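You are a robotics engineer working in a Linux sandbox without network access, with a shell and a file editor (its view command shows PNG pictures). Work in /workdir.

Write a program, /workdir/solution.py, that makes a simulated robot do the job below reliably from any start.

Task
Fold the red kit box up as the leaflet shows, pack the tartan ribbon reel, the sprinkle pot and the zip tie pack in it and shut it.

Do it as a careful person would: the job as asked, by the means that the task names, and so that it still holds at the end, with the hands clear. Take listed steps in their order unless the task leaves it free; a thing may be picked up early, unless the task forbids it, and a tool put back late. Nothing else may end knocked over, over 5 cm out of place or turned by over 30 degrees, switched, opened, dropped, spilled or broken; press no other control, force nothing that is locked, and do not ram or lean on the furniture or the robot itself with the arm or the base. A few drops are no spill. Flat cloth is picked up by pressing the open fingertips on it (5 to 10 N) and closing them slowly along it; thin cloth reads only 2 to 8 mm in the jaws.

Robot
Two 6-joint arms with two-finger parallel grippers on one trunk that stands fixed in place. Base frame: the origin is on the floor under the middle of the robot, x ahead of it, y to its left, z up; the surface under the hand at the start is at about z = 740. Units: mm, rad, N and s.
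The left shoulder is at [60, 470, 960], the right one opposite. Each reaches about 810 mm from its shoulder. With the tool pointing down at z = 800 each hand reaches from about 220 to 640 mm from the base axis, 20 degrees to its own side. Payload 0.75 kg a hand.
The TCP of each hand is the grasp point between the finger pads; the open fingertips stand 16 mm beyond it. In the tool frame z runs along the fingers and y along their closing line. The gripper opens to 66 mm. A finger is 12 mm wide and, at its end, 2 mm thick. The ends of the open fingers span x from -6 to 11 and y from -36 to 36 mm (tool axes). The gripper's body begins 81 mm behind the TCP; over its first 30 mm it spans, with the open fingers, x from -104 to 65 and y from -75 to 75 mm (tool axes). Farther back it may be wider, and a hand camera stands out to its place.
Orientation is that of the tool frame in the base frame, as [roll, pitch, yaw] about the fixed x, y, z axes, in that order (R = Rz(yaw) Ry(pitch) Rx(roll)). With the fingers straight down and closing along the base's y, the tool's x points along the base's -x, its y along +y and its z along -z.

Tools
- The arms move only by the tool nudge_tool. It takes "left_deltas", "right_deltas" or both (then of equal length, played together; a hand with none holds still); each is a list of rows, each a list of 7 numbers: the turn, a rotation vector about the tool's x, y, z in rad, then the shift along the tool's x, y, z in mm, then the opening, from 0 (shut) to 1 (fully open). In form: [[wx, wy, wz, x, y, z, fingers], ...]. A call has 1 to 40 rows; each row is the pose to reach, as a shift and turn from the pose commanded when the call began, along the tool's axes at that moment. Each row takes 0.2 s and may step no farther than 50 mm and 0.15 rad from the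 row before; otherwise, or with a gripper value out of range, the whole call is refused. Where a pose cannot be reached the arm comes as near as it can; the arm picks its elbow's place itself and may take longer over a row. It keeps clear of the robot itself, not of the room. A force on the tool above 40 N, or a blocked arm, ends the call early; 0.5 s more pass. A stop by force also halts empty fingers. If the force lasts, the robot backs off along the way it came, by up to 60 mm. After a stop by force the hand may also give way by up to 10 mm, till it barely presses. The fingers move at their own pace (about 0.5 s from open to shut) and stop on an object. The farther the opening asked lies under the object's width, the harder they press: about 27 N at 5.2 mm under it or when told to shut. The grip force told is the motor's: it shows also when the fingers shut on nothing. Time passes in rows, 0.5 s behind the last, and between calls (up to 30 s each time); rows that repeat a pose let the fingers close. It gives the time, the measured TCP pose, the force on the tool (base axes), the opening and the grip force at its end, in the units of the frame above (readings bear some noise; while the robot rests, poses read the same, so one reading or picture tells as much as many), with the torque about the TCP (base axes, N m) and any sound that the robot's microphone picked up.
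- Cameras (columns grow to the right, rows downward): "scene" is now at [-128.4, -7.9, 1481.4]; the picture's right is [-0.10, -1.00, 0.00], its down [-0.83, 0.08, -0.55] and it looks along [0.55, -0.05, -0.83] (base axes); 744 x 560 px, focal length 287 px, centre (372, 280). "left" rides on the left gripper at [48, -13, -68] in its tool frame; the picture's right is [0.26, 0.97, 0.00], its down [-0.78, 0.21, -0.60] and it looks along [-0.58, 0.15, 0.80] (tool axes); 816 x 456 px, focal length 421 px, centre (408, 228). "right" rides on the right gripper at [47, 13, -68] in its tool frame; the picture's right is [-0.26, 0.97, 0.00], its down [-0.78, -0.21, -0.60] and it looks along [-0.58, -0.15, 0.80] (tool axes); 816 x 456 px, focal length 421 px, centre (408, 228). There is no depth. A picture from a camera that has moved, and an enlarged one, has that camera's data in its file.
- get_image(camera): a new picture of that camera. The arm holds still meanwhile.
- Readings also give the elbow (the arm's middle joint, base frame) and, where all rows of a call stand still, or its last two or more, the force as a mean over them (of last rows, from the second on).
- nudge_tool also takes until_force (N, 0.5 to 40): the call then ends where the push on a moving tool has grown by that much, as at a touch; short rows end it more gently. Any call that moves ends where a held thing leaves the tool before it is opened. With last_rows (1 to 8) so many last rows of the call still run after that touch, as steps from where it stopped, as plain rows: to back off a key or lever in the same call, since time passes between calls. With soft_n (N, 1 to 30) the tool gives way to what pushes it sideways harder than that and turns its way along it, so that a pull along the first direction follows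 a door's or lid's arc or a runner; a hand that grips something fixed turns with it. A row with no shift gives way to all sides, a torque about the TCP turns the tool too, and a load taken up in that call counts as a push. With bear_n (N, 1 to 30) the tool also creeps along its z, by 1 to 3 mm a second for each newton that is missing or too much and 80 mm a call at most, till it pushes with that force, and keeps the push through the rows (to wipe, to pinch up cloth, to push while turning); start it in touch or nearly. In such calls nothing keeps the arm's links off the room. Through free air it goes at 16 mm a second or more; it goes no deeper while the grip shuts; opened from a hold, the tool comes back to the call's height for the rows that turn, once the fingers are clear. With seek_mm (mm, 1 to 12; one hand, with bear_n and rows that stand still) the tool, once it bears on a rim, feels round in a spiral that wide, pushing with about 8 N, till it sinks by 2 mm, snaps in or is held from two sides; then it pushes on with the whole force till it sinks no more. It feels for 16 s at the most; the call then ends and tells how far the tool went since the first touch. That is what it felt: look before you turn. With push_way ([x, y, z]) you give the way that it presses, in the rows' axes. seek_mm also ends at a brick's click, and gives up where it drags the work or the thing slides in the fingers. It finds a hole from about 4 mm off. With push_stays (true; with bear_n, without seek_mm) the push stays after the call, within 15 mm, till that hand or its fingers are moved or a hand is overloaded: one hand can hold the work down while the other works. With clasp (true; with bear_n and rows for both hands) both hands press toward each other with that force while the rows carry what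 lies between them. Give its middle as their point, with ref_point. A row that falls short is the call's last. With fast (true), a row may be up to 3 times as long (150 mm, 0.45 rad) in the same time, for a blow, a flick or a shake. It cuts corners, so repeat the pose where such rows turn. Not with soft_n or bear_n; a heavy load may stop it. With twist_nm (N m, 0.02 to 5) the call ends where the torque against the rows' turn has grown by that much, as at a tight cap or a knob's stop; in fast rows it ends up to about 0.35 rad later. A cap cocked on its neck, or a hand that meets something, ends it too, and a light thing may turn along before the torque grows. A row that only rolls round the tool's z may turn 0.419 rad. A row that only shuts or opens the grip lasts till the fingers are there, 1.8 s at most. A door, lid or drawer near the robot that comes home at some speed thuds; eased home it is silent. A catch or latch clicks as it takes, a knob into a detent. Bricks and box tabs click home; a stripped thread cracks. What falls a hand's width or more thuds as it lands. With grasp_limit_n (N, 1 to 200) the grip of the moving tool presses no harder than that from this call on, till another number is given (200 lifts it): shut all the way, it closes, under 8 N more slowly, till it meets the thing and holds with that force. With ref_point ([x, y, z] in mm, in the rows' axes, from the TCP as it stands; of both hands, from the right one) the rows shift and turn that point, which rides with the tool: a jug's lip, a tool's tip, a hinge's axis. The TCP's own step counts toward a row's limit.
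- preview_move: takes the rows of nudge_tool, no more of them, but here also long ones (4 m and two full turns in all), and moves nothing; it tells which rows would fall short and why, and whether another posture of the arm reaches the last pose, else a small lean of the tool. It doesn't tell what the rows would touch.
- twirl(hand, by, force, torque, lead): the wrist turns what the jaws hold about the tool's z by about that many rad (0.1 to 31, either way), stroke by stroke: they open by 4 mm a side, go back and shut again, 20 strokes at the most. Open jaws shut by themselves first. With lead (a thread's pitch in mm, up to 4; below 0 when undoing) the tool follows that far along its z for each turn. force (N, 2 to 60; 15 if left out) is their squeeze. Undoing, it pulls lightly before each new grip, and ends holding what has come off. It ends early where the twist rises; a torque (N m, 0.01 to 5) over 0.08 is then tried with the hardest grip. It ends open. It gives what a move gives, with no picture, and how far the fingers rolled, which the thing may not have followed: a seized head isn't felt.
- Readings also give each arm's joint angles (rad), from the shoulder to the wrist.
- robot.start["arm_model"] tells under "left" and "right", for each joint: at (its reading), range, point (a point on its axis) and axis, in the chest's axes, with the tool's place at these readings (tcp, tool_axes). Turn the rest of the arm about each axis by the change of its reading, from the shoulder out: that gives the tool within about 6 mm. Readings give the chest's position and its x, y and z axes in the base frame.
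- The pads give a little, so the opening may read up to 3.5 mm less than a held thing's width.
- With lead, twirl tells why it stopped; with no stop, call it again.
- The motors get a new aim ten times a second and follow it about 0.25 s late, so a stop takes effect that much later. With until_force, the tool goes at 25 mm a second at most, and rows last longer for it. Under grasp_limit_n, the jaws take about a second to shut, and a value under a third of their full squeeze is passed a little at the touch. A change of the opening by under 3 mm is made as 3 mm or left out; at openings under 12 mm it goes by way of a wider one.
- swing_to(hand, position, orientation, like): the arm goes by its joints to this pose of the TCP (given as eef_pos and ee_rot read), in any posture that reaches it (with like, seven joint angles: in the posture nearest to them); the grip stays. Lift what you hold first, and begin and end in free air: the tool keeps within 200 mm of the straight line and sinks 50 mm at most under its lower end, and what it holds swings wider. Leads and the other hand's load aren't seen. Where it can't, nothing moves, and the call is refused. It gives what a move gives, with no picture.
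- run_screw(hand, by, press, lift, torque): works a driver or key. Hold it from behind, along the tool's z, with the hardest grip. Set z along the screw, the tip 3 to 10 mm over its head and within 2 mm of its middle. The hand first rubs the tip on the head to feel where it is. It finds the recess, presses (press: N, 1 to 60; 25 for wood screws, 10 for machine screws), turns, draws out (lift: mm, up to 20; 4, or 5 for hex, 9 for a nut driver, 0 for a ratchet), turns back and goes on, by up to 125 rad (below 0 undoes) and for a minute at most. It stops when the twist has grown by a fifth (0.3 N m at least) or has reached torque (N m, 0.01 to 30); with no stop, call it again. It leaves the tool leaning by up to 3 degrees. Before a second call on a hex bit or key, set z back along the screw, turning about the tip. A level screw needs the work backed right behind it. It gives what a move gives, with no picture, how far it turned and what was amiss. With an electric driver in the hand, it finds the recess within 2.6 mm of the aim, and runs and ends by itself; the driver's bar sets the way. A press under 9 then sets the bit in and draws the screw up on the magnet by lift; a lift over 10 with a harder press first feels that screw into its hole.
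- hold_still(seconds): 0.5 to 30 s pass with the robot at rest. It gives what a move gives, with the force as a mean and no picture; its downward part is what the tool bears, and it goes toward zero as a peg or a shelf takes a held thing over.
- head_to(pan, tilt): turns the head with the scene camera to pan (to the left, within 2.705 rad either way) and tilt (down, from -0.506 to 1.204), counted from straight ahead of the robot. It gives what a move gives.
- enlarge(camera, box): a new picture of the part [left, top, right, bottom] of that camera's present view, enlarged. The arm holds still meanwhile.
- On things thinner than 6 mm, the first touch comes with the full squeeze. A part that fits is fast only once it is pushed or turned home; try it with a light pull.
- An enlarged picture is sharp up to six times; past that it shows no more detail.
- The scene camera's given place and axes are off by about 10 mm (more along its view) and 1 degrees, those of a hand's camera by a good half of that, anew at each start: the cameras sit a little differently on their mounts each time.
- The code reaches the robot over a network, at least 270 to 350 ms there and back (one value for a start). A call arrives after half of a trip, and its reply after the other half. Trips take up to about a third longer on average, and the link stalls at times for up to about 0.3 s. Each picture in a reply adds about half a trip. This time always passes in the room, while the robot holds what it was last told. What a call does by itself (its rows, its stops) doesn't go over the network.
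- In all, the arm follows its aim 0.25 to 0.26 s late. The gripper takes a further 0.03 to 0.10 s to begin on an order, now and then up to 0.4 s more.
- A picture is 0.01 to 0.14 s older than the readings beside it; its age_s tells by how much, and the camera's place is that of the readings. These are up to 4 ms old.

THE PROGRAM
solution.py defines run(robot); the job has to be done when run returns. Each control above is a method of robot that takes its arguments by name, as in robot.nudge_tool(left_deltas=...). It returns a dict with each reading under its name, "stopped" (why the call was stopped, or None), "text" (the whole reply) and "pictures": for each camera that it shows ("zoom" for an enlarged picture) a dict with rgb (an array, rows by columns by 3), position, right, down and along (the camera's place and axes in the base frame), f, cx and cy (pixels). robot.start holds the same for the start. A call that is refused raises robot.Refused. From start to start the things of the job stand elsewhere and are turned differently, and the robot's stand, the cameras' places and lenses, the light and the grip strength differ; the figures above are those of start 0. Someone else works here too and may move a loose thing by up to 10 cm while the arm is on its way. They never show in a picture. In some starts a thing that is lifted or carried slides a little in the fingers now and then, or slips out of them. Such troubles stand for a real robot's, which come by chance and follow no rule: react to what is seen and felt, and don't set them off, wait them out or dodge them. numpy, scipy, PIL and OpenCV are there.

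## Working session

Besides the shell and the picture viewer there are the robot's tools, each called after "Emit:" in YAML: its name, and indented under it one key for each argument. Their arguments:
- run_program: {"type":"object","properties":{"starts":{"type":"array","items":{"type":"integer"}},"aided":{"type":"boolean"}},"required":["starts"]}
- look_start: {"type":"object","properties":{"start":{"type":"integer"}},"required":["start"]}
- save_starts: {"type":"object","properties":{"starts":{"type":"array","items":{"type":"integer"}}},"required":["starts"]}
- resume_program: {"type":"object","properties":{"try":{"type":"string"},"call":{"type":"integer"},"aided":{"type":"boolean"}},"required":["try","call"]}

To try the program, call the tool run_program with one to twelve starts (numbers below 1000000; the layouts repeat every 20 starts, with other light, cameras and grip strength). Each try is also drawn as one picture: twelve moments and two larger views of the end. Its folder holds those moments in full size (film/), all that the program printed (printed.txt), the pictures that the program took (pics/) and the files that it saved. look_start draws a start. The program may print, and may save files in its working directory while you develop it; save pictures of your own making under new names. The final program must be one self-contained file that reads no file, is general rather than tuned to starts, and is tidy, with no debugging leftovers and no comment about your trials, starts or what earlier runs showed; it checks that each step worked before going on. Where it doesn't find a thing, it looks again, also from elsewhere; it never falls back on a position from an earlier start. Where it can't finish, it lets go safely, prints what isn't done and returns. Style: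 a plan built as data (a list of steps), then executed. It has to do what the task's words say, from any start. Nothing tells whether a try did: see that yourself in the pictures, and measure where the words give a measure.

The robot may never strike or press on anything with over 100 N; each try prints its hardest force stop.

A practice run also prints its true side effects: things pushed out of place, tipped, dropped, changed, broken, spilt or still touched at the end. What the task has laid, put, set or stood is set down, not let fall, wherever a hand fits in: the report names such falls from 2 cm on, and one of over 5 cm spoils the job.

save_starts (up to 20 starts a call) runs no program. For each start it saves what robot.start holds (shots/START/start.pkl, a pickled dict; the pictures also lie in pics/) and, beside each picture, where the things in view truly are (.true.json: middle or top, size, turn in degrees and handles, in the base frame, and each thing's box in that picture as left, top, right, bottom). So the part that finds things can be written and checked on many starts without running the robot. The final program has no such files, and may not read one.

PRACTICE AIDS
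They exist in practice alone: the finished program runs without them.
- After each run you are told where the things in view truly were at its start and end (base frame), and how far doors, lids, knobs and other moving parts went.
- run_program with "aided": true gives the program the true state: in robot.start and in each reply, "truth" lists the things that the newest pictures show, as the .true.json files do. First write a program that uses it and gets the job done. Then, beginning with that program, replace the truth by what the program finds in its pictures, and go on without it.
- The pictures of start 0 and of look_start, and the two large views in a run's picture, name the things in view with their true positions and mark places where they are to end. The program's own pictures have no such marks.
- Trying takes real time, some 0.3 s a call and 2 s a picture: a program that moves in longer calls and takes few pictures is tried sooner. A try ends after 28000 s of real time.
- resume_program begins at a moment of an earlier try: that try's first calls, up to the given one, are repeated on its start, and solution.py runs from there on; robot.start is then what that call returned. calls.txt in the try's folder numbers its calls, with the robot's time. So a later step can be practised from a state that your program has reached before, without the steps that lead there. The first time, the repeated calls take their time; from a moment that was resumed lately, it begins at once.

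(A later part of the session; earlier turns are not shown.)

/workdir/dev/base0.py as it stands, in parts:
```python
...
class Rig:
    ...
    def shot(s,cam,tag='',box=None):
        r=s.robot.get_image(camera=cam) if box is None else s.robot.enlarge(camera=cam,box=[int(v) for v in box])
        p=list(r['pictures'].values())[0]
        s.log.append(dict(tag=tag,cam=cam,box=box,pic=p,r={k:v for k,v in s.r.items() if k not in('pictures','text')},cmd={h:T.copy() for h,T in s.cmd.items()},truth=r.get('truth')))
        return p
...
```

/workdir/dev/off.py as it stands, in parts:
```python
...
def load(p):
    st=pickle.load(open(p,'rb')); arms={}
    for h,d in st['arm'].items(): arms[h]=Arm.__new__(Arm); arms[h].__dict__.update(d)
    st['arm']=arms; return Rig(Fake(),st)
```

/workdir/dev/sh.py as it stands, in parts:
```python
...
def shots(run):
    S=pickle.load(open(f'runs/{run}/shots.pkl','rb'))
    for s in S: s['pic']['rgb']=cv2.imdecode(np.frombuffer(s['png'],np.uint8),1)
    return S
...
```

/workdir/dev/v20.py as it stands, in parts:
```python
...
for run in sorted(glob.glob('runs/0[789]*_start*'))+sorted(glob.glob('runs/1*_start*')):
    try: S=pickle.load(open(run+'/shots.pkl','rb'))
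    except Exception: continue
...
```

```bash
cd /workdir && cat dev/lg.sh; ls runs/107_start139 | head -50; cut -c1-190 runs/107_start139/log.txt | tail -90
```

```text
#!/bin/bash
# lg.sh RUN [from-text] : compact log (no plain looks)
f=$(ls -d /workdir/runs/$1*)/log.txt
awk -v p="$2" 'p==""||index($0,p){on=1} on' $f | grep -v -E '^  look [0-9]+ [-0-9. ]+(err [-0-9. ]+)?$' | sed -E 's/ err [-0-9.]+ [-0-9.]+ [-0-9.]+ / /; s/ cpu [0-9.]+$//' | cut -c1-${3:-170}
calls.txt
detail.txt
film
film.png
log.txt
pics
printed.txt
shots.pkl
solution.py
state_0.pkl
state_122.pkl
state_141.pkl
state_163.pkl
state_185.pkl
state_196.pkl
state_244.pkl
state_259.pkl
state_296.pkl
state_321.pkl
state_330.pkl
state_340.pkl
state_351.pkl
state_359.pkl
state_384.pkl
state_396.pkl
state_408.pkl
state_430.pkl
state_445.pkl
state_463.pkl
state_482.pkl
state_493.pkl
state_508.pkl
state_526.pkl
state_536.pkl
state_59.pkl
state_91.pkl
  look 344 381 -125 180.7 err -0.9 -1.4 0.2 l=5/-1
  look 351 381 -124 180.9 err -1.1 -0.5 0.2 bw=32/33 l=0/-2 f=-29/-27 lw=94/93
FOLD THE FLAP try 0 call 351 t 904
  plan 351 r 0.2 None l 3.2 (30,-40) cpu 0.1
  look 355 381 -126 180.7 err -1.1 -0.5 0.3 
  look 359 381 -125 180.6 err -1.1 -0.2 0.3 bw=29/30 l=4/2 f=53/51
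PACK THE TARTAN RIBBON REEL try 0 call 359 t 932
  slide 359 381 -125 180.6 -> 305 -130 180.6 ['r(0,30)']
  look 364 382 -126 180.5 err -0.8 -0.9 0.2 
  look 368 313 -131 184.2 err 0.1 -1.0 -0.2 
  look 370 306 -130 184.5 err 0.3 -1.2 -0.2 
  plan 371 l 2.1 None l 3.2 (-32,34) cpu 1.5
  spot 375 tartan 375 72 0.0 merit 0.85 err 0.1 -1.3 yaw 0 tilt 0
  look 379 305 -130 184.8 err 0.1 -0.7 0.1 
  look 383 305 -130 184.8 err 0.5 -0.8 0.0 
  spot 384 tartan 342 -159 0.0 merit 0.99 err -0.4 -1.1 yaw 0 tilt 0
PACK THE SPRINKLE POT try 0 call 384 t 994
  plan 384 l 1.1 None l 1.2 (-36,-31) cpu 0.1
  spot 387 sprink 459 76 0.0 merit 0.98 err -1.3 -1.2 yaw 0 tilt 0
  look 391 305 -130 184.8 err 0.3 -0.7 0.1 
  look 395 305 -130 184.8 err 0.5 -0.8 0.0 
  spot 396 sprink 336 -95 0.0 merit 0.93 err -1.5 -1.6 yaw 0 tilt 0
PACK THE ZIP TIE PACK try 0 call 396 t 1026
  plan 396 l 2.3 None l 4.2 (33,8) cpu 0.1
  spot 399 zip ti 543 82 93.3 merit 0.93 err -1.7 1.4 yaw 0 tilt 0
  look 403 305 -130 184.7 err 0.3 -0.7 0.1 
  look 407 306 -131 184.9 err 0.5 -0.9 -0.1 
  spot 408 zip ti 271 -139 94.2 merit 0.91 err -1.1 -1.2 yaw 0 tilt 0
SHUT THE LID try 0 call 408 t 1062
  plan 408 r 1.5 None l 2.5 -100 cpu 0.4
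  look 410 306 -131 184.9 err 0.2 -0.6 0.1 
  look 413 306 -131 184.9 err 0.4 -0.6 0.1 iw?96/90
  look 419 305 -130 184.7 err -0.7 -0.3 -0.1 wt?84/89 iw?96/90 l=75/74 f=53/47
  look 429 306 -152 183.4 err -0.1 -1.9 0.4 wt?84/89 iw?96/90 bw=50/51 l=56/54 f=22/24
  look 430 306 -152 183.4 err -0.3 -2.1 0.5 wt?84/89 iw?96/90 rw?94/93 lw=95/93
FOLD THE FLAP try 0 call 430 t 1126
  plan 430 r 4.5 None l 2.3 -90 cpu 0.5
  look 432 306 -151 183.4 err 0.1 -1.3 0.3 wt?84/89 iw?96/90
  look 435 306 -151 183.4 err 0.1 -1.0 0.3 wt?84/89 iw?96/90
  look 443 306 -150 183.7 err 0.4 4.6 0.5 wt?84/89 iw?96/90 bw?50/51 l?56/39 f?22/46
  look 445 305 -149 183.5 err -0.2 -0.6 0.3 wt?84/89 iw?96/90 bw=37/40 l=42/39 f=46/46
SHUT THE LID try 1 call 445 t 1180
  plan 445 r 1.5 None l 2.3 -90 cpu 0.5
  look 449 306 -149 183.4 err 0.1 -0.5 0.2 wt?84/89 iw?96/90
   # 451 a hand was blocked stopped in row 31 (right hand): the force on the tool passed its limit at 48 N (the readings are from after the stop); the commanded pose is now the measured one 
  !! 451 Trying to shut the lid: a hand was blocked.
  look 462 312 -146 180.8 err 0.0 -4.5 0.4 wt?84/89 iw?96/90 bw=55/54 l=57/57 f=42/45
  look 463 312 -147 180.8 err 0.2 -4.9 0.3 wt?84/89 iw?96/90 rw?94/92 lw=95/93
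SHUT THE LID try 2 call 463 t 1221
  plan 463 r 1.7 None l 1.8 -90 cpu 0.4
  look 465 312 -147 180.8 err 0.3 -4.9 0.2 wt?84/89 iw?96/90
  look 468 312 -144 180.9 err 0.4 -2.1 0.4 wt?84/90 iw?96/89
   # 470 a hand was blocked stopped in row 17 (right hand): the force on the tool passed its limit at 41 N (the readings are from after the stop); the commanded pose is now the measured one 
  !! 470 Trying to shut the lid: a hand was blocked.
  look 481 311 -136 181.9 err -0.2 -2.9 0.2 wt?84/92 iw?96/88 bw=55/54 l=57/57 f=43/45
  look 482 311 -135 181.9 err 0.1 -2.6 0.1 wt?84/92 iw?96/88 rw=91/92 lw=96/93
FOLD THE RIGHT WING try 0 call 482 t 1262
  plan 482 r 4.6 None l 2.6 -100 cpu 0.4
  look 484 311 -136 181.8 err 0.0 -3.7 0.4 wt?84/92 iw?96/88
  look 487 311 -135 181.8 err -0.2 -2.2 0.3 wt?84/92 iw?96/88
  look 493 311 -135 180.5 err -0.3 0.5 0.3 wt?84/92 iw?96/88 bw=51/54 l=56/55 f=5/6 rw=92/93
FOLD THE FLAP try 0 call 493 t 1309
  plan 493 r 5.2 None l 1.8 -90 cpu 0.5
  look 496 311 -135 180.6 err -0.3 0.7 0.4 wt?84/92 iw?96/88
  look 499 312 -135 180.6 err 0.5 0.4 0.4 wt?84/92 iw?96/88
  look 506 312 -134 180.8 err 0.9 6.4 0.6 wt?84/92 iw?96/88 bw?51/54 l?56/40 f?5/49
  look 508 311 -133 180.5 err -0.1 -0.5 0.2 wt?84/92 iw?96/88 bw=39/40 l=42/40 f=48/49
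SHUT THE LID try 3 call 508 t 1354
  plan 508 r 1.9 None l 1.9 -90 cpu 0.5
  look 512 310 -132 180.7 err -0.0 -0.5 0.1 wt?84/92 iw?96/88
   # 514 a hand was blocked stopped in row 31 (right hand): the force on the tool passed its limit at 46 N (the readings are from after the stop); the commanded pose is now the measured one 
  !! 514 Trying to shut the lid: a hand was blocked.
  look 525 313 -128 180.1 err -0.5 -2.4 0.6 wt?84/92 iw?96/88 bw=55/54 l=54/55 f=46/49
  look 526 313 -128 180.1 err -0.6 -2.5 0.6 wt?84/92 iw?96/88 rw=92/93 lw=96/93
FOLD THE RIGHT WING try 0 call 526 t 1396
  plan 526 r 3.1 None l 2.4 -100 cpu 0.5
  look 528 313 -128 180.1 err -0.2 -2.3 0.4 wt?84/92 iw?96/88
  look 531 314 -127 180.1 err -0.1 -2.3 0.4 wt?84/92 iw?96/88
  !! 531 Trying to fold the right wing: there is no free way for the right hand.
  look 536 311 -126 181.1 err -0.6 -2.9 0.3 wt?84/92 iw?96/88 bw=56/53 l=52/54 f=47/49 rw=91/93
SHUT THE LID try 4 call 536 t 1421
  plan 536 r 1.8 None l 2.0 -90 cpu 0.6
  look 538 312 -125 181.2 err -0.6 -2.4 0.5 wt?84/92 iw?96/88
  look 541 312 -125 181.1 err -0.6 -2.4 0.4 wt?84/92 iw?96/88
   # 543 a hand was blocked stopped in row 19 (right hand): the force on the tool passed its limit at 42 N (the readings are from after the stop); the commanded pose is now the measured one 
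  !! 543 Trying to shut the lid: a hand was blocked.
  look 554 319 -116 178.5 err 0.1 -0.8 0.2 wt=84/92 iw?96/87 bw=52/54 l=58/55 f=48/49
  look 555 320 -117 178.3 err 0.7 -1.5 0.0 wt=84/92 iw?96/87 rw=92/93 lw?96/92
  !! 555 NOT DONE shut the lid
END 557 t 1466 cpu 105
```

```bash
cd /workdir && grep -n -E "^(40[89]|41[0-9]|42[0-9]|43[0]|44[5-9]|45[0-2])" runs/107_start139/detail.txt | cut -c1-260 | head -60; ls runs/107_start139/pics | awk -F_ '$1>=408 && $1<=470' | grep png | tr '\n' ' '
```

```text
445:409 nudg t1068 | l17 at 1 -95 77 short 0 0 -0 push 0 0 0 F 4 -8 4 gap 40 grip 0.0
447:411 nudg t1070 | l1 at 0 -95 77 short 0 -0 -0 push 0 0 0 F 3 -7 4 gap 40 grip 0.1
448:412 nudg t1072 | l7 at 2 -96 56 short -1 1 2 push 0 0 -15 F -2 4 17 gap 40 grip 1.3
450:414 nudg t1077 | l0 at 2 -96 56 short -2 1 1 push 0 0 -15 F 1 1 17 gap 40 grip 1.3 | r17 at 1 310 89 short -1 -0 -0 push 0 0 0 F -2 1 3 gap 0 grip 21.5
451:415 nudg t1086 | l0 at 2 -96 56 short -2 2 1 push 0 0 -15 F 1 0 17 gap 40 grip 0.9 | r40 at 1 80 157 short -1 -30 -73 push 0 -1 -3 F -2 2 4 gap 0 grip 21.5
452:416 nudg t1090 | l0 at 2 -96 56 short -1 2 1 push 0 0 -15 F -1 1 16 gap 40 grip 0.3 | r20 at 1 50 83 short -1 0 1 push 0 -1 -3 F 8 6 8 gap 0 grip 21.7
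453:417 nudg t1093 | l9 at 0 -141 66 short -0 0 -0 push 0 0 0 F -5 10 -7 gap 40 grip 0.0 | r0 at 1 50 82 short -1 1 2 push 0 -1 -3 F 5 3 6 gap 0 grip 21.3
454:418 nudg t1095 | r4 at 1 46 73 short -1 -0 2 push 0 -1 -3 F 6 3 6 gap 0 grip 20.9
456:420 nudg t1097 | l4 at -1 -125 79 short 1 0 -0 push 0 0 0 F 5 -10 3 gap 40 grip 0.0 | r0 at -0 47 73 short -1 -0 2 push 0 -1 -3 F 5 4 6 gap 0 grip 21.6
457:421 nudg t1100 | l13 at 1 -83 69 short -1 -4 -6 push -0 6 0 F 5 -12 2 gap 40 grip 0.2 | r13 at 5 47 69 short -5 -1 6 push -0 -2 -8 F -5 -1 -4 gap 0 grip 20.6
458:422 nudg t1103 | l0 at 2 -81 68 short -2 -6 -5 push -0 6 0 F 4 -9 2 gap 40 grip 0.0 | r9 at -0 41 61 short 0 1 -0 push 0 -1 -12 F 4 2 15 gap 0 grip 21.1
459:423 nudg t1108 | l20 at 2 -73 58 short -1 -0 -1 push 0 0 -20 F -5 7 25 gap 41 grip 1.7 | r0 at -0 41 60 short 0 1 1 push 0 -1 -12 F 4 2 13 gap 0 grip 21.0
460:424 nudg t1110 | l0 at 2 -74 58 short -1 -0 -1 push 0 0 -20 F -4 7 25 gap 41 grip 1.3 | r5 at -2 41 87 short 2 2 -1 push 0 0 0 F -4 -1 -7 gap 0 grip 20.8
461:425 nudg t1112 | l7 at 2 -74 82 short -1 1 0 push 0 0 0 F 0 -0 -6 gap 40 grip 0.1
462:426 nudg t1116 | r18 at 13 432 245 short -1 -2 -1 push 0 0 0 F -2 -0 -5 gap 0 grip 21.4
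463:427 nudg t1122 | l23 at -74 -607 241 short 0 1 3 push 0 0 0 F -10 2 1 gap 40 grip 0.1
464:428 hold t1126
483:446 nudg t1184 | l6 at 0 -91 82 short -1 -2 0 push 0 0 0 F 0 0 -5 gap 40 grip 0.0
484:447 nudg t1186 | l1 at -1 -95 79 short 1 0 -2 push 0 0 0 F 1 2 3 gap 40 grip 0.1
485:448 nudg t1188 | l6 at -0 -96 56 short 0 1 2 push 0 0 -15 F -4 7 16 gap 40 grip 0.1
487:450 nudg t1192 | l0 at 0 -96 56 short 0 1 2 push 0 0 -15 F -2 6 17 gap 40 grip 0.0 | r17 at 1 207 194 short -1 0 2 push 0 0 0 F -0 3 4 gap 0 grip 21.3
490:452 nudg t1202 | l9 at 0 -126 88 short -1 0 3 push 0 0 0 F -4 9 -6 gap 66 grip 0.1
409_zoom.png 414_zoom.png 418_zoom.png 420_zoom.png 426_left.png 430_zoom.png 434_zoom.png 435_zoom.png 438_left.png 443_zoom.png 447_zoom.png 448_zoom.png 451_left.png 455_zoom.png 460_zoom.png 461_zoom.png 463_zoom.png 466_zoom.png 
```

```bash
cd /workdir && cat dev/harness.py
```

```text
# ---- dev harness
import pickle as _pk, base64 as _b64, time as _time, traceback as _tb
np.set_printoptions(suppress=True,linewidth=200,precision=1)
_L=open('log.txt','w'); _D=open('detail.txt','w'); _SH=[]; _N=[0]; _TR={'A':dict(FLAT),'B':None,'raw':None}
def LOG(*a): print(*a,file=_L,flush=True); print(*a,file=_D,flush=True)
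def _tname(n): return n[12:].replace('lid flap','flap').replace('lid wing','wing')
def _ab(n): return ''.join(w[0] for w in n.split())
def _short(t): return '(%.0f,%.0f)'%tuple(t[:2,3]) if isinstance(t,np.ndarray) and t.ndim==2 else '('+','.join(_short(v) for v in t)+')' if isinstance(t,(tuple,list,np.ndarray)) else str(t) if isinstance(t,str) or t is None else '%g'%round(float(t),1)
def _xyh(B): return '%.0f %.0f %.1f'%(B[0,3],B[1,3],heading(B)%360)
def _truth(truth,B):
    A=_TR['A']; T={_tname(t['name']):t for t in truth if t['name'].startswith('red kit box')}
    for n,t in T.items():
        if 'now' in t: A[n]=t['now']
    ns=[n for n in T if n in FLAT and 'wing' not in n and 'ear' not in n]
    P=np.array([apply(place(n,A),PANELS[n].hinge) for n in ns]+[[0,0,1.5]]*('' in T)); Q=np.array([T[n]['pivot'] for n in ns]+([T['']['centre']] if '' in T else []))
    if len(P)>1 and B is not None: _TR['B']=on_table(*least_squares(lambda x:(apply(on_table(*x),P)-Q)[:,:2].ravel(),[*B[:2,3],heading(B)]).x)
    _TR['raw']=truth
_call=Job.call
def _c(self,name,**kw):
    try: r=_call(self,name,**kw)
    except Stuck as e: _N[0]+=1; LOG('   #',_N[0],e,self.reply.get('stopped') or '',[(h[0],apply(inv(self.box)@self.where(h),tip()).round().tolist()) for h in self.arms if self.box is not None]); raise
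    _N[0]+=1
    if r.get('truth'): _truth(r['truth'],self.box)
    if 'pictures' in r and r['pictures']:
        p=list(r['pictures'].values())[0]
        _SH.append(dict(n=_N[0],cam=kw.get('camera'),zoom=name=='enlarge',png=cv2.imencode('.png',p['rgb'])[1].tobytes(),pic={k:v for k,v in p.items() if k!='rgb'},truth=r.get('truth'),box=self.box,angles=dict(self.angles),mount=self.scene_mount,
            reply={k:v for k,v in self.reply.items() if k not in('pictures','text','truth')},arms={h:dict(a.__dict__) for h,a in self.arms.items()}))
    elif 't' in r:
        extra=[l for l in r['text'].split('\n') if not l.startswith(('t:','left_','right_','chest','head','stops so')) and 'joints allow' not in l]
        if extra: LOG('   #',_N[0],extra)
        if self.box is not None:
            Bi=inv(self.box); I=lambda v:' '.join('%.0f'%x for x in v); o='%d %s t%.0f'%(_N[0],name[:4],r['t'])
            for h,a in self.arms.items():
                if h+'_deltas' in kw or a.push.any() or kw.get('hand')==h:
                    o+=' | %s%s at %s short %s push %s F %s gap %.0f grip %.1f'%(h[0],len(kw.get(h+'_deltas',[])),I(apply(Bi@self.where(h),tip())),I(shortfall(self,h)),I(Bi[:3,:3]@a.push),I(Bi[:3,:3]@r[h+'_wrist_force']),r[h+'_opening'],r[h+'_grasp_force'])
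            _print(o,file=_D,flush=True)
    return r
Job.call=_c
_look=Job.look
def _lk(self,guesses={},*a,**k):
    t=_time.process_time()
    try: seen=_look(self,guesses,*a,**k)
    except Stuck as e: LOG('  look',_N[0],'FAILED',e); _SH[-1]['guesses']=guesses; raise
    _SH[-1]['guesses']=guesses; B=_TR['B']; A=_TR['A']
    s=' '.join('%s%s%.0f'%(_ab(n),'=' if n in seen else '?',self.angles[n])+('/%.0f'%A[n] if B is not None else '') for n in HINGES if n in guesses or B is not None and abs(A[n]-self.angles[n])>5)
    LOG('  look',_N[0],_xyh(self.box),'' if B is None else 'err %.1f %.1f %.1f'%(*(self.box-B)[:2,3],(heading(self.box)-heading(B)+180)%360-180),s)
    return seen
Job.look=_lk
_arr=arrange
def arrange(job,*a,**k):
    t=_time.process_time(); r=_arr(job,*a,**k)
    LOG('  plan',_N[0],*['%s %.1f %s'%(c.hand[0],c.cost,_short(c.tag)) for c in r],'cpu %.1f'%(_time.process_time()-t)); return r
_slide=slide
def slide(job,goal,ch): LOG('  slide',_N[0],_xyh(job.box),'->',_xyh(goal),[c.hand[0]+_short(c.tag) for c in ch]); return _slide(job,goal,ch)
def _plain(v):
    if isinstance(v,Block): return ('Block',*v)
    if isinstance(v,dict): return {k:_plain(x) for k,x in v.items()}
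    return v
def _fancy(v):
    if isinstance(v,tuple) and len(v)==4 and isinstance(v[0],str): return Block(*v[1:])
    if isinstance(v,dict): return {k:_fancy(x) for k,x in v.items()}
    return v
def _mark(job,text):
    st={k:_plain(v) for k,v in job.__dict__.items() if k not in('robot','reply','scene','arms')}
    st.update(arms={h:dict(a.__dict__) for h,a in job.arms.items()},scene={k:v for k,v in job.scene.__dict__.items() if k in('f','centre','camera','size')},N=_N[0],text=text,TA=dict(_TR['A']),order=_ORDER[0],reply={k:v for k,v in job.reply.items() if k not in('pictures','truth')})
    _pk.dump(st,open('state_%d.pkl'%_N[0],'wb'))
_ORDER=[None]
def _restore(robot):
    sts=[_pk.loads(_b64.b64decode(s)) for s in STATE]
    r=robot.hold_still(seconds=0.5)
    st=sts[0] if len(sts)==1 else min(sts,key=lambda s:abs(s['reply']['t']-r['t'])/10+norm(np.subtract(s['reply']['left_eef_pos'],r['left_eef_pos']))+norm(np.subtract(s['reply']['right_eef_pos'],r['right_eef_pos'])))
    st['N']+=r is not robot.start; job=Job.__new__(Job); _N[0]=st.pop('N'); text=st.pop('text'); _TR['A']=st.pop('TA'); _ORDER[0]=st.pop('order'); arms=st.pop('arms'); sc=st.pop('scene')
    job.__dict__.update({k:_fancy(v) for k,v in st.items()}); job.robot=robot; job.arms={}; m=re.search(r'stops so far: (\d+)',job.reply['text']+r['text']); job.stops=int(m[1]) if m else 0
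    if 't' in robot.start: job.reply=robot.start
    for h,d in arms.items(): job.arms[h]=Arm.__new__(Arm); job.arms[h].__dict__.update({'adrift':False,**d})
    job.scene=View.__new__(View); job.scene.__dict__.update(sc); return job,text
_att=attempt
class _Enough(Exception): pass
def attempt(job,step):
    if STOP and STOP in step.text: _mark(job,step.text); LOG('STOP',_N[0]); raise _Enough()
    LOG(step.text.upper(),'try',job.attempt,'call',_N[0],'t %.0f'%job.reply['t']); _mark(job,step.text)
    return _att(job,step)
_print=print
def print(*a,**k):
    if 'file' not in k: LOG('  !!',_N[0],*a)
    _print(*a,**k)
def run(robot):
    job=None
    try:
        if STATE: job,text=_restore(robot)
        else: job,text=Job(robot),None
        undone=execute(job,PREPARATION)
        if not undone:
            if _ORDER[0] is None: _ORDER[0]=job.box
            B,job.box=job.box,_ORDER[0]; steps=make_plan(job); job.box=B; names=[s.text for s in steps]
            if 'EXTRA' in globals(): EXTRA(job)
            text={'roll the inner wall down':'tuck the inner wall in','click the tabs home':'tuck the inner wall in'}.get(text,text)
            undone=execute(job,steps[names.index(text) if text in names else 0:])
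        if undone: print('NOT DONE',undone[0].text); back_off(job)
    except _Enough: pass
    except Exception: print(_tb.format_exc()[-900:])
    finally:
        LOG('END',_N[0],'t %.0f cpu %.0f'%(job.reply['t'],_time.process_time())); _pk.dump(_SH,open('shots.pkl','wb'))
_spot=spot_shape
def spot_shape(view,shape,*a):
    b,m=_spot(view,shape,*a); n=[k for k,v in ITEMS.items() if v is shape]
    t=[t for t in _TR['raw'] or [] if n and t['name']==n[0]]
    LOG('  spot',_N[0],n[0][:6] if n else 'thing',_xyh(b.pose),'merit %.2f'%m,'err %.1f %.1f yaw %.0f tilt %s'%(*(b.pose[:2,3]-t[0]['centre'][:2]),(heading(b.pose)-t[0]['yaw']+90)%180-90 if not is_round(n[0]) else 0,t[0].get('tilt')) if t else '')
    return b,m
_fa=fit_arms
_LASTFIT=[0]
def fit_arms(*a): _LASTFIT[0]=_fa(*a); return _LASTFIT[0]
_cal=calibrate
def _calib(job):
    _cal(job); LOG('  calib %.2f'%_LASTFIT[0],*[(h[0],np.degrees(a.offsets).round(1).tolist(),a.tool[:3,3].round(1).tolist()) for h,a in job.arms.items()],list(job.things))
PREPARATION[0]=PREPARATION[0]._replace(act=_calib)
```

```bash
cd /workdir && cat > dev/shot.py <<'E'
# shot.py RUN n1 n2 ... : montage of the pictures taken at those calls -> /tmp/shot.png
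import sys,pickle,glob,cv2,numpy as np
d=glob.glob('/workdir/runs/'+sys.argv[1]+'*')[0]
S={s['n']:s for s in pickle.load(open(d+'/shots.pkl','rb'))}
ims=[]
for n in map(int,sys.argv[2:]):
    im=cv2.imdecode(np.frombuffer(S[n]['png'],np.uint8),1)[:,:,::-1].copy()
    im=cv2.resize(im,(640,480)); cv2.putText(im,str(n),(5,25),0,0.9,(0,255,255),2); ims.append(im)
while len(ims)%2: ims.append(ims[0]*0)
cv2.imwrite('/tmp/shot.png',np.vstack([np.hstack(ims[i:i+2]) for i in range(0,len(ims),2)]))
E
python3 dev/shot.py 107_start139 413 419 429 449; for s in 130 131 132 133 134 135 136 137 138; do echo $s; awk '/^SHUT THE LID/{on=1} on' runs/107_start$s/detail.txt | grep -E "look|l1[0-9] at.*r1[0-9] at|push -?0 6 0" | cut -c1-200; done
```

```text
130
  look 516 339 -71 179.8 err -1.9 3.5 0.7 wt=84/90 iw?96/90
  look 519 338 -71 179.8 err -2.0 3.9 0.7 wt?84/90 iw?96/90
  look 525 338 -69 179.8 err -2.0 4.1 0.7 wt?84/90 iw?96/90 l=72/71 lbe?85/90
527 nudg t1376 | l13 at 0 -87 62 short -0 -0 1 push -0 6 0 F 4 -11 2 gap 40 grip 1.2 | r13 at -1 46 73 short 1 -0 3 push 0 -2 -8 F 5 8 12 gap 0 grip 26.0
528 nudg t1378 | l0 at 1 -89 58 short -1 2 5 push -0 6 0 F 6 -14 -2 gap 40 grip 0.1 | r9 at -2 43 66 short 2 -1 -4 push 0 -1 -12 F 6 13 25 gap 0 grip 26.2
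  look 535 340 -70 179.8 err -1.9 1.0 0.7 wt=84/90 iw?96/90 bw=90/88 l=92/94 f?86/86
131
  look 353 363 -89 180.0 err 1.2 1.7 0.4 lfe?104/90
  look 356 363 -89 179.9 err 1.3 2.0 0.5 lfe?104/90
  look 362 363 -89 179.9 err 0.8 1.8 0.6 l=72/72 lfe?104/90
364 nudg t1036 | l13 at 1 -85 63 short -1 -2 0 push -0 6 0 F 6 -12 0 gap 40 grip 0.7 | r13 at -0 45 74 short 0 1 2 push 0 -2 -8 F -7 -0 6 gap 0 grip 25.3
365 nudg t1039 | l0 at 1 -87 58 short -1 -0 5 push -0 6 0 F 4 -11 -1 gap 40 grip 0.4 | r9 at -0 43 66 short 0 -1 -5 push -0 -1 -12 F 7 12 23 gap 0 grip 25.8
  look 372 363 -90 179.7 err 0.2 -0.3 0.8 bw=89/88 l=96/94 f?86/86 lfe?104/90
132
  look 434 323 -106 182.0 err -5.7 -0.7 0.3 wt=84/89 iw?96/90
  look 437 323 -106 182.0 err -5.7 -0.7 0.3 wt=84/89 iw?96/90
  look 443 323 -105 182.1 err -5.5 -0.9 0.3 wt=84/89 iw?96/90 l=71/71
445 nudg t1235 | l13 at 1 -87 61 short -1 -0 2 push -0 6 0 F 5 -13 -1 gap 40 grip 0.4 | r13 at 0 45 73 short -0 1 3 push 0 -2 -8 F 2 7 12 gap 0 grip 24.9
446 nudg t1237 | l0 at 1 -88 57 short -1 1 6 push -0 6 0 F 3 -14 -2 gap 40 grip 0.3 | r9 at -0 43 65 short 0 -1 -3 push -0 -1 -12 F 6 11 24 gap 0 grip 24.9
  look 453 324 -105 182.0 err -5.8 -1.8 0.3 wt=84/89 iw?96/90 bw=89/88 l=95/94 f?86/86
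133
  look 420 336 -72 183.3 err 3.5 -1.0 0.2 lfe?100/90
  look 423 336 -72 183.3 err 3.4 -1.1 0.2 lfe?100/90
  look 429 336 -71 183.4 err 3.2 -1.5 -0.0 l=71/71 lfe?100/90
431 nudg t1208 | l13 at 2 -87 62 short -2 -0 1 push -0 6 0 F 7 -13 -0 gap 40 grip 0.2 | r13 at 0 46 74 short -0 0 2 push -0 -2 -8 F 5 7 11 gap 0 grip 21.8
432 nudg t1210 | l0 at 0 -89 58 short -0 2 5 push -0 6 0 F 2 -13 -2 gap 40 grip 0.5 | r9 at -1 42 66 short 1 -0 -5 push -0 -1 -12 F 5 12 24 gap 0 grip 21.9
  look 439 336 -71 183.3 err 3.3 -2.3 0.1 bw=89/88 l=96/94 f?86/86 lfe?100/90
134
  look 366 338 -73 182.8 err 0.4 0.3 -0.3 wt=84/90 iw?96/89
  look 369 338 -73 182.8 err 0.3 0.1 -0.3 wt=84/90 iw?96/89
  look 375 338 -72 182.8 err 0.2 -0.1 -0.3 wt=84/90 iw?96/89 l=72/72
377 nudg t1072 | l13 at 1 -86 62 short -1 -1 1 push 0 6 0 F 5 -11 -1 gap 40 grip 0.0 | r13 at 1 45 73 short -1 1 2 push -0 -2 -8 F 3 7 12 gap 0 grip 21.5
378 nudg t1075 | l0 at 1 -88 58 short -1 1 5 push 0 6 0 F 2 -12 -1 gap 40 grip 0.5 | r9 at -0 43 65 short 0 -1 -4 push -0 -1 -12 F 8 14 24 gap 0 grip 21.8
  look 385 338 -74 182.3 err 0.4 -1.4 -0.2 wt=84/90 iw?96/89 bw=89/88 l=94/94 f?86/86
135
  look 385 356 -87 181.6 err 2.4 2.7 0.1 wt=84/90 iw?96/90 lfe?102/90
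  look 388 357 -87 181.6 err 2.4 2.9 0.1 wt=84/90 iw?96/90 lfe?102/90
  look 394 355 -86 181.6 err 0.8 2.7 -0.0 wt=84/90 iw?96/90 l=72/72 lfe?102/90 lbe?85/90
396 nudg t1128 | l13 at 2 -83 65 short -2 -4 -2 push 0 6 0 F 7 -14 2 gap 40 grip 0.2 | r13 at -1 48 74 short 1 -1 1 push -0 -2 -8 F -6 -1 0 gap 0 grip 26.0
397 nudg t1130 | l0 at 1 -87 58 short -1 -0 5 push 0 6 0 F 4 -12 -2 gap 40 grip 0.3 | r9 at -1 44 66 short 1 -2 -5 push -0 -1 -12 F 11 13 25 gap 0 grip 25.7
  look 404 356 -87 181.6 err 1.9 1.6 0.5 wt=84/90 iw?96/90 bw=89/88 l=95/94 f?86/86 lfe?102/90
136
  look 377 339 -70 180.2 err 5.3 2.1 0.5 wt=84/90 iw?96/89 lfe?99/90
  look 380 339 -70 180.2 err 5.2 2.3 0.5 wt=84/90 iw?96/89 lfe?99/90
  look 386 339 -71 180.2 err 5.1 1.7 0.5 wt=84/90 iw?96/89 l=72/73 lfe?99/90
388 nudg t1130 | l13 at 0 -85 64 short -0 -2 -1 push 0 6 0 F 5 -11 -0 gap 40 grip 0.1 | r13 at 1 47 73 short -1 -1 2 push 0 -2 -8 F -4 0 6 gap 0 grip 26.2
389 nudg t1133 | l0 at 0 -88 58 short -0 1 5 push 0 6 0 F 2 -12 -2 gap 40 grip 0.0 | r9 at -0 44 67 short 0 -2 -6 push 0 -1 -12 F 10 16 26 gap 0 grip 26.2
  look 396 339 -71 180.1 err 5.2 0.1 0.6 wt=84/90 iw?96/89 bw=90/88 l=94/94 f?86/86 lfe?99/90
137
  look 416 337 -72 182.2 err 3.4 2.1 0.6 iw?96/91 lbe?101/86
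  look 419 337 -72 182.2 err 3.4 2.0 0.6 iw?96/91 lbe?101/86
  look 425 336 -71 182.4 err 1.7 2.5 0.6 iw?96/91 l=71/70 lbe?101/90
427 nudg t1195 | l13 at 1 -86 63 short -1 -1 0 push 0 6 0 F 5 -11 0 gap 40 grip 0.1 | r13 at -1 47 74 short 1 -1 1 push -0 -2 -8 F 4 8 13 gap 0 grip 26.0
428 nudg t1197 | l0 at 1 -87 59 short -1 -0 4 push 0 6 0 F 3 -12 -0 gap 40 grip 0.2 | r9 at -2 43 67 short 2 -1 -6 push 0 -1 -12 F 4 10 23 gap 0 grip 25.9
  look 435 336 -71 181.9 err 3.0 0.6 0.7 bw=89/88 l=96/94 f?86/86 lbe?101/90
138
  look 377 337 -71 182.0 err 7.6 1.7 0.9 
  look 380 337 -71 182.0 err 7.5 1.8 0.9 
  look 389 337 -70 182.4 err 7.0 1.8 1.2 l=72/72
391 nudg t1089 | l13 at 1 -84 62 short -1 -3 1 push -0 6 0 F 6 -12 1 gap 40 grip 0.0 | r13 at 1 45 73 short -1 1 3 push -0 -2 -8 F 1 6 9 gap 0 grip 23.8
392 nudg t1091 | l0 at 0 -87 57 short -0 0 6 push -0 6 0 F 4 -14 -1 gap 40 grip 0.0 | r9 at -1 43 66 short 1 -1 -5 push 0 -1 -12 F 7 13 23 gap 0 grip 23.5
  look 399 336 -72 182.4 err 6.9 -0.4 0.9 bw=90/88 l=94/94 f?86/86
```

View /tmp/shot.png

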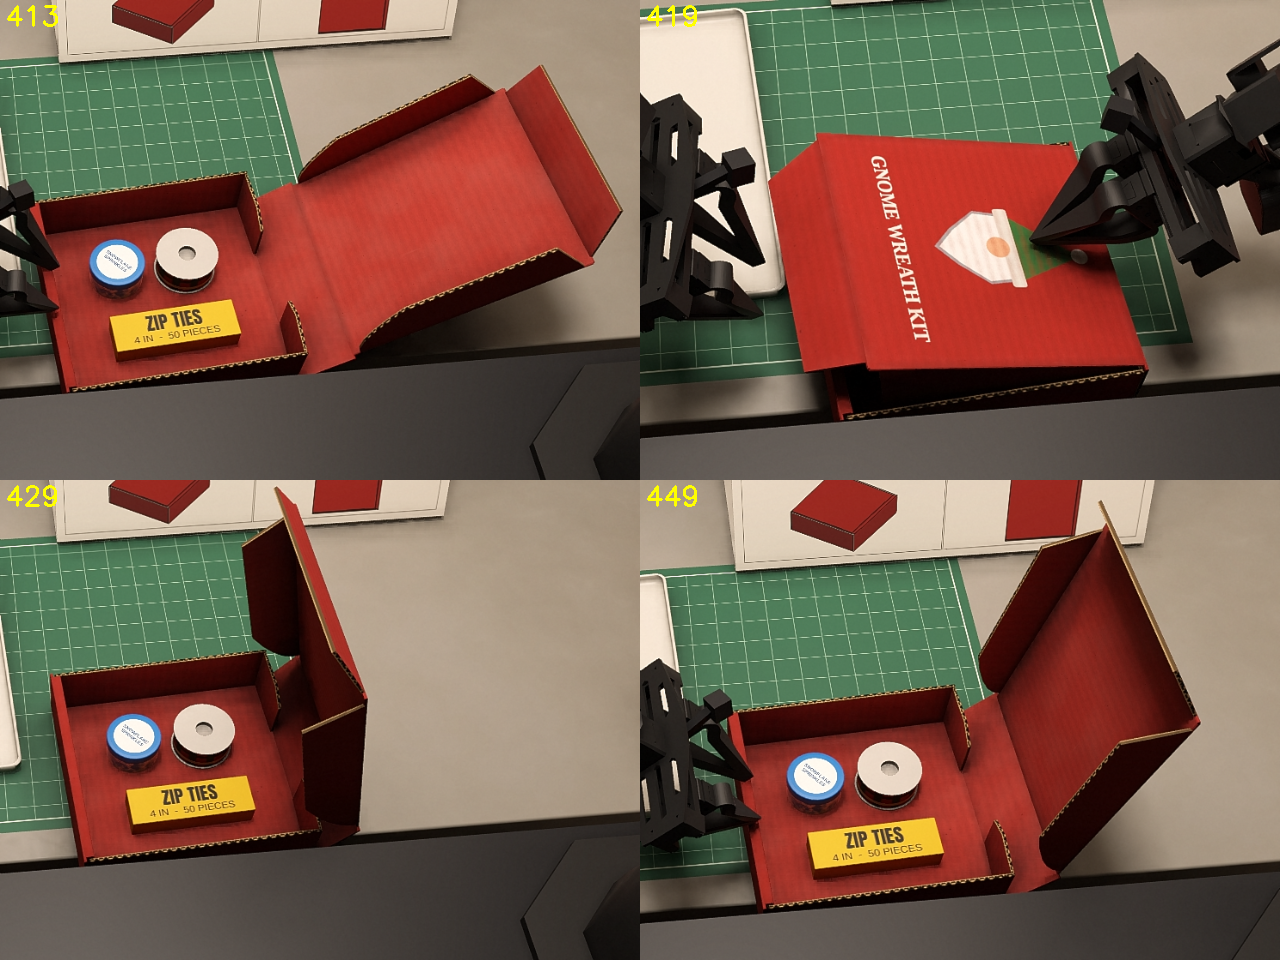

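```bash
cd /workdir && grep "#" runs/107_start139/log.txt | sed 's/(the readings.*measured one//' | cut -c1-250; grep -h "#" runs/107_start13[28]/log.txt | sed 's/(the readings.*measured one//' | cut -c1-250; python3 dev/shot.py 107_start139 462 468 481 512; sed -n 1,140p src/g_plan.py
```

```text
   # 233 a hand was blocked stopped in row 2 (right hand): the force on the tool passed its limit at 40 N  [('l', [54.0, -180.0, 19.0]), ('r', [20.0, 30.0, 4.0])]
   # 278 ['stopped in row 20 (left hand): the held thing left the tool; the commanded pose is now the measured one']
   # 284 ['heard: click, click']
   # 451 a hand was blocked stopped in row 31 (right hand): the force on the tool passed its limit at 48 N  [('l', [-1.0, -97.0, 57.0]), ('r', [-5.0, 63.0, 151.0])]
   # 470 a hand was blocked stopped in row 17 (right hand): the force on the tool passed its limit at 41 N  [('l', [-1.0, -94.0, 56.0]), ('r', [-4.0, 29.0, 190.0])]
   # 514 a hand was blocked stopped in row 31 (right hand): the force on the tool passed its limit at 46 N  [('l', [-1.0, -97.0, 57.0]), ('r', [-6.0, 62.0, 151.0])]
   # 543 a hand was blocked stopped in row 19 (right hand): the force on the tool passed its limit at 42 N  [('l', [-0.0, -96.0, 57.0]), ('r', [-4.0, 39.0, 180.0])]
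   # 285 a hand was blocked stopped in row 3 (right hand): the force on the tool passed its limit at 40 N  [('l', [23.0, -98.0, 5.0]), ('r', [20.0, 63.0, 3.0])]
   # 305 ['heard: click, click']
   # 245 a hand was blocked stopped in row 2 (left hand): the force on the tool passed its limit at 40 N  [('l', [2.0, -97.0, 3.0]), ('r', [16.0, 65.0, 3.0])]
# ---------------------------------------------------------------------------- planning and moving
# A stroke is a list of keys in the box frame: a tool pose, the opening, the force to push
# with, the mm to go in a row and the rows to rest. A choice is one way to make a stroke.

Key = namedtuple('Key', 'T gap push step rest', defaults=(NOTHING, 6, 0))
Choice = namedtuple('Choice', 'cost hand keys tag spheres', defaults=(None,))
ASIDE = {'left': pose(DOWN, (340, 260, 960)), 'right': pose(DOWN, (340, -380, 960))}
PARKED = {'left': pose(DOWN, (330, 480, 1000)), 'right': pose(DOWN, (330, -560, 1000))}


def key(R, point, touch, *rest, **named):
    """The key that has the tool's point touch at a point of the box frame."""
    return Key(pose(R, np.asarray(point, float) - R @ touch), *rest, **named)


def lifted(k, height, step=12):
    return k._replace(T=shifted(k.T, height * UP), push=NOTHING, step=step, rest=0)


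def drawn_back(k, length, step=12):
    return k._replace(T=shifted(k.T, -length * k.T[:3, 2]), push=NOTHING, step=step, rest=0)


def low_corner(R):
    """The x of the fingertip's edge that is lowest at this orientation."""
    return TIP_X[0] if R[2, 0] > 0.02 else TIP_X[1] if R[2, 0] < -0.02 else tip()[0]


def leaning(lean, toward, flip):
    """The tool leaning back toward a bearing, with the jaws across the lean."""
    way = np.array([cos(toward), sin(toward), 0])
    return frame(-way * tan(lean) - UP, flip * cross(UP, way))


def bearing(B, hand, spot):
    """The direction of the hand's shoulder from a spot, in the box frame."""
    d = apply(inv(B), SHOULDER[hand])[:2] - spot
    return np.degrees(np.arctan2(d[1], d[0]))


def strain(q):
    """How awkward a posture is; infinite where it is of no use."""
    if margin(q) < 0.1 or q[2] < 0.35 or q[4] < 0.25:
        return np.inf
    excess = ((1.2 - q[2]) / 0.35, (0.62 - q[2]) / 0.1, (0.55 - q[4]) / 0.2,
              (0.35 - margin(q)) / 0.2, (abs(q[3]) - 0.8) / 0.6)
    return sum(max(0, e) ** 2 for e in excess)


class Room:
    """What the hands keep clear of when the box stands at B, but for the things to touch."""

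    def __init__(self, job, B, touch=(), least=4):
        self.B, self.least = B, least
        blocks = [b for name, b in {**job.things, **job.items}.items() if name not in touch]
        self.things = len(blocks)
        blocks += [block._replace(pose=B @ block.pose) for block in job.packed.values()]
        for name, F in zip(NAMES, places(job.angles)):
            corners = CORNERS[name]
            if name not in touch and apply(F, corners)[:, 2].max() > 6:
                blocks.append(Block(B @ F, corners.min(0), corners.max(0) + CARD * UP))
        self.poses, self.low, self.high = (np.array(column) for column in zip(*blocks))

    def distances(self, points):
        local = (points - self.poses[:, None, :3, 3]) @ self.poses[:, :3, :3]
        return block_distance(local, self.low[:, None], self.high[:, None]).min(1)

    def box_gap(self, angles):
        return self.distances(box_points(self.B, angles))[:self.things].min()

    def hand_gap(self, hand, T, gap):
        points = apply(T, hand_points(hand, gap))
        return min(self.distances(points).min(), points[24:, 2].min() - TABLE)

    def rate(self, choice):
        """The choice with the cost of its postures added, or None if it cannot be made."""
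        postures, cost, gap = [], 0, np.inf
        for k in choice.keys:
            q = ik(choice.hand, self.B @ k.T)
            cost = max(cost, strain(q))
            if cost == np.inf or postures and np.abs(q - postures[-1]).max() > 1.5:
                return None
            postures.append(q)
        some = [*zip(postures, choice.keys)][::-max(1, len(postures) // 8)]
        for k in choice.keys[:2] + [k for _, k in some]:
            gap = min(gap, self.hand_gap(choice.hand, self.B @ k.T, k.gap))
            if gap < self.least:
                return None
        return choice._replace(cost=choice.cost + cost + (max(0, 16 - gap) / 6) ** 2,
                               spheres=[(q, k.gap) for q, k in some])

    def rank(self, choices, count=60):
        best = sorted(filter(None, map(self.rate, choices)), key=lambda c: c.cost)[:count]
        return [c._replace(spheres=np.concatenate([arm_spheres(c.hand, *s) for s in c.spheres]))
                for c in best]


def best_pair(first, second, mismatch=lambda a, b: 0):
    """The cheapest two choices that the two hands can make together: cost and the two."""
    best = (np.inf, None, None)
    for a, b in product(first, second):
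        cost = a.cost + b.cost + mismatch(a.tag, b.tag)
        if a.hand != b.hand and cost < best[0]:
            gap = sphere_gap(a.spheres, b.spheres)
            cost += np.inf if gap < 6 else (max(0, 35 - gap) / 12) ** 2
            best = min(best, (cost, a, b), key=lambda option: option[0])
    return best


def route(job, hand, T, gap):
    """A free way to T, as the poses up and across, and those down."""
    room, other, start = Room(job, job.box), job.arms[OTHER[hand]].spheres(), job.arms[hand].goal()
    random = np.random.default_rng(job.attempt)
    detours = [[], [ASIDE[hand]], [PARKED[hand]]] + [
        [shifted(between(start, T, t), random.uniform((-120, -150, 0), (60, 150, 160)))]
        for t in random.uniform(size=40)]

    def spare(P):
        """How far the hand at P keeps from the things around it and from the other arm."""
        q = ik(hand, P)
        return np.array([room.hand_gap(hand, P, gap),
                         -np.inf if q is None else sphere_gap(arm_spheres(hand, q, gap), other)])

    def usable(P):
        q = ik(hand, P)
        return margin(q) > 0.06 and q[2] > 0.3

    def leg(E, height, clear):
        """The way from E up to a height: plumb, or else back along the tool's axis."""
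        least = np.minimum((clear, 12), spare(E)) - 5
        for way in (UP, -E[:3, 2]):
            poses = line(E, shifted(E, max(0, height - E[2, 3]) / max(way[2], 0.6) * way), 23, 0.1)
            if usable(poses[-1]) and all((spare(P) > least).all() for P in poses):
                return poses
        return None

    for clear in (14 if job.calibrated else 30, 5):
        legs = {height: (leg(start, height, clear), leg(T, height, clear))
                for height in (810, 840, 870, 910, 960, 1020, 1080)}
        for vias, (height, (up, down)) in product(detours, legs.items()):
```

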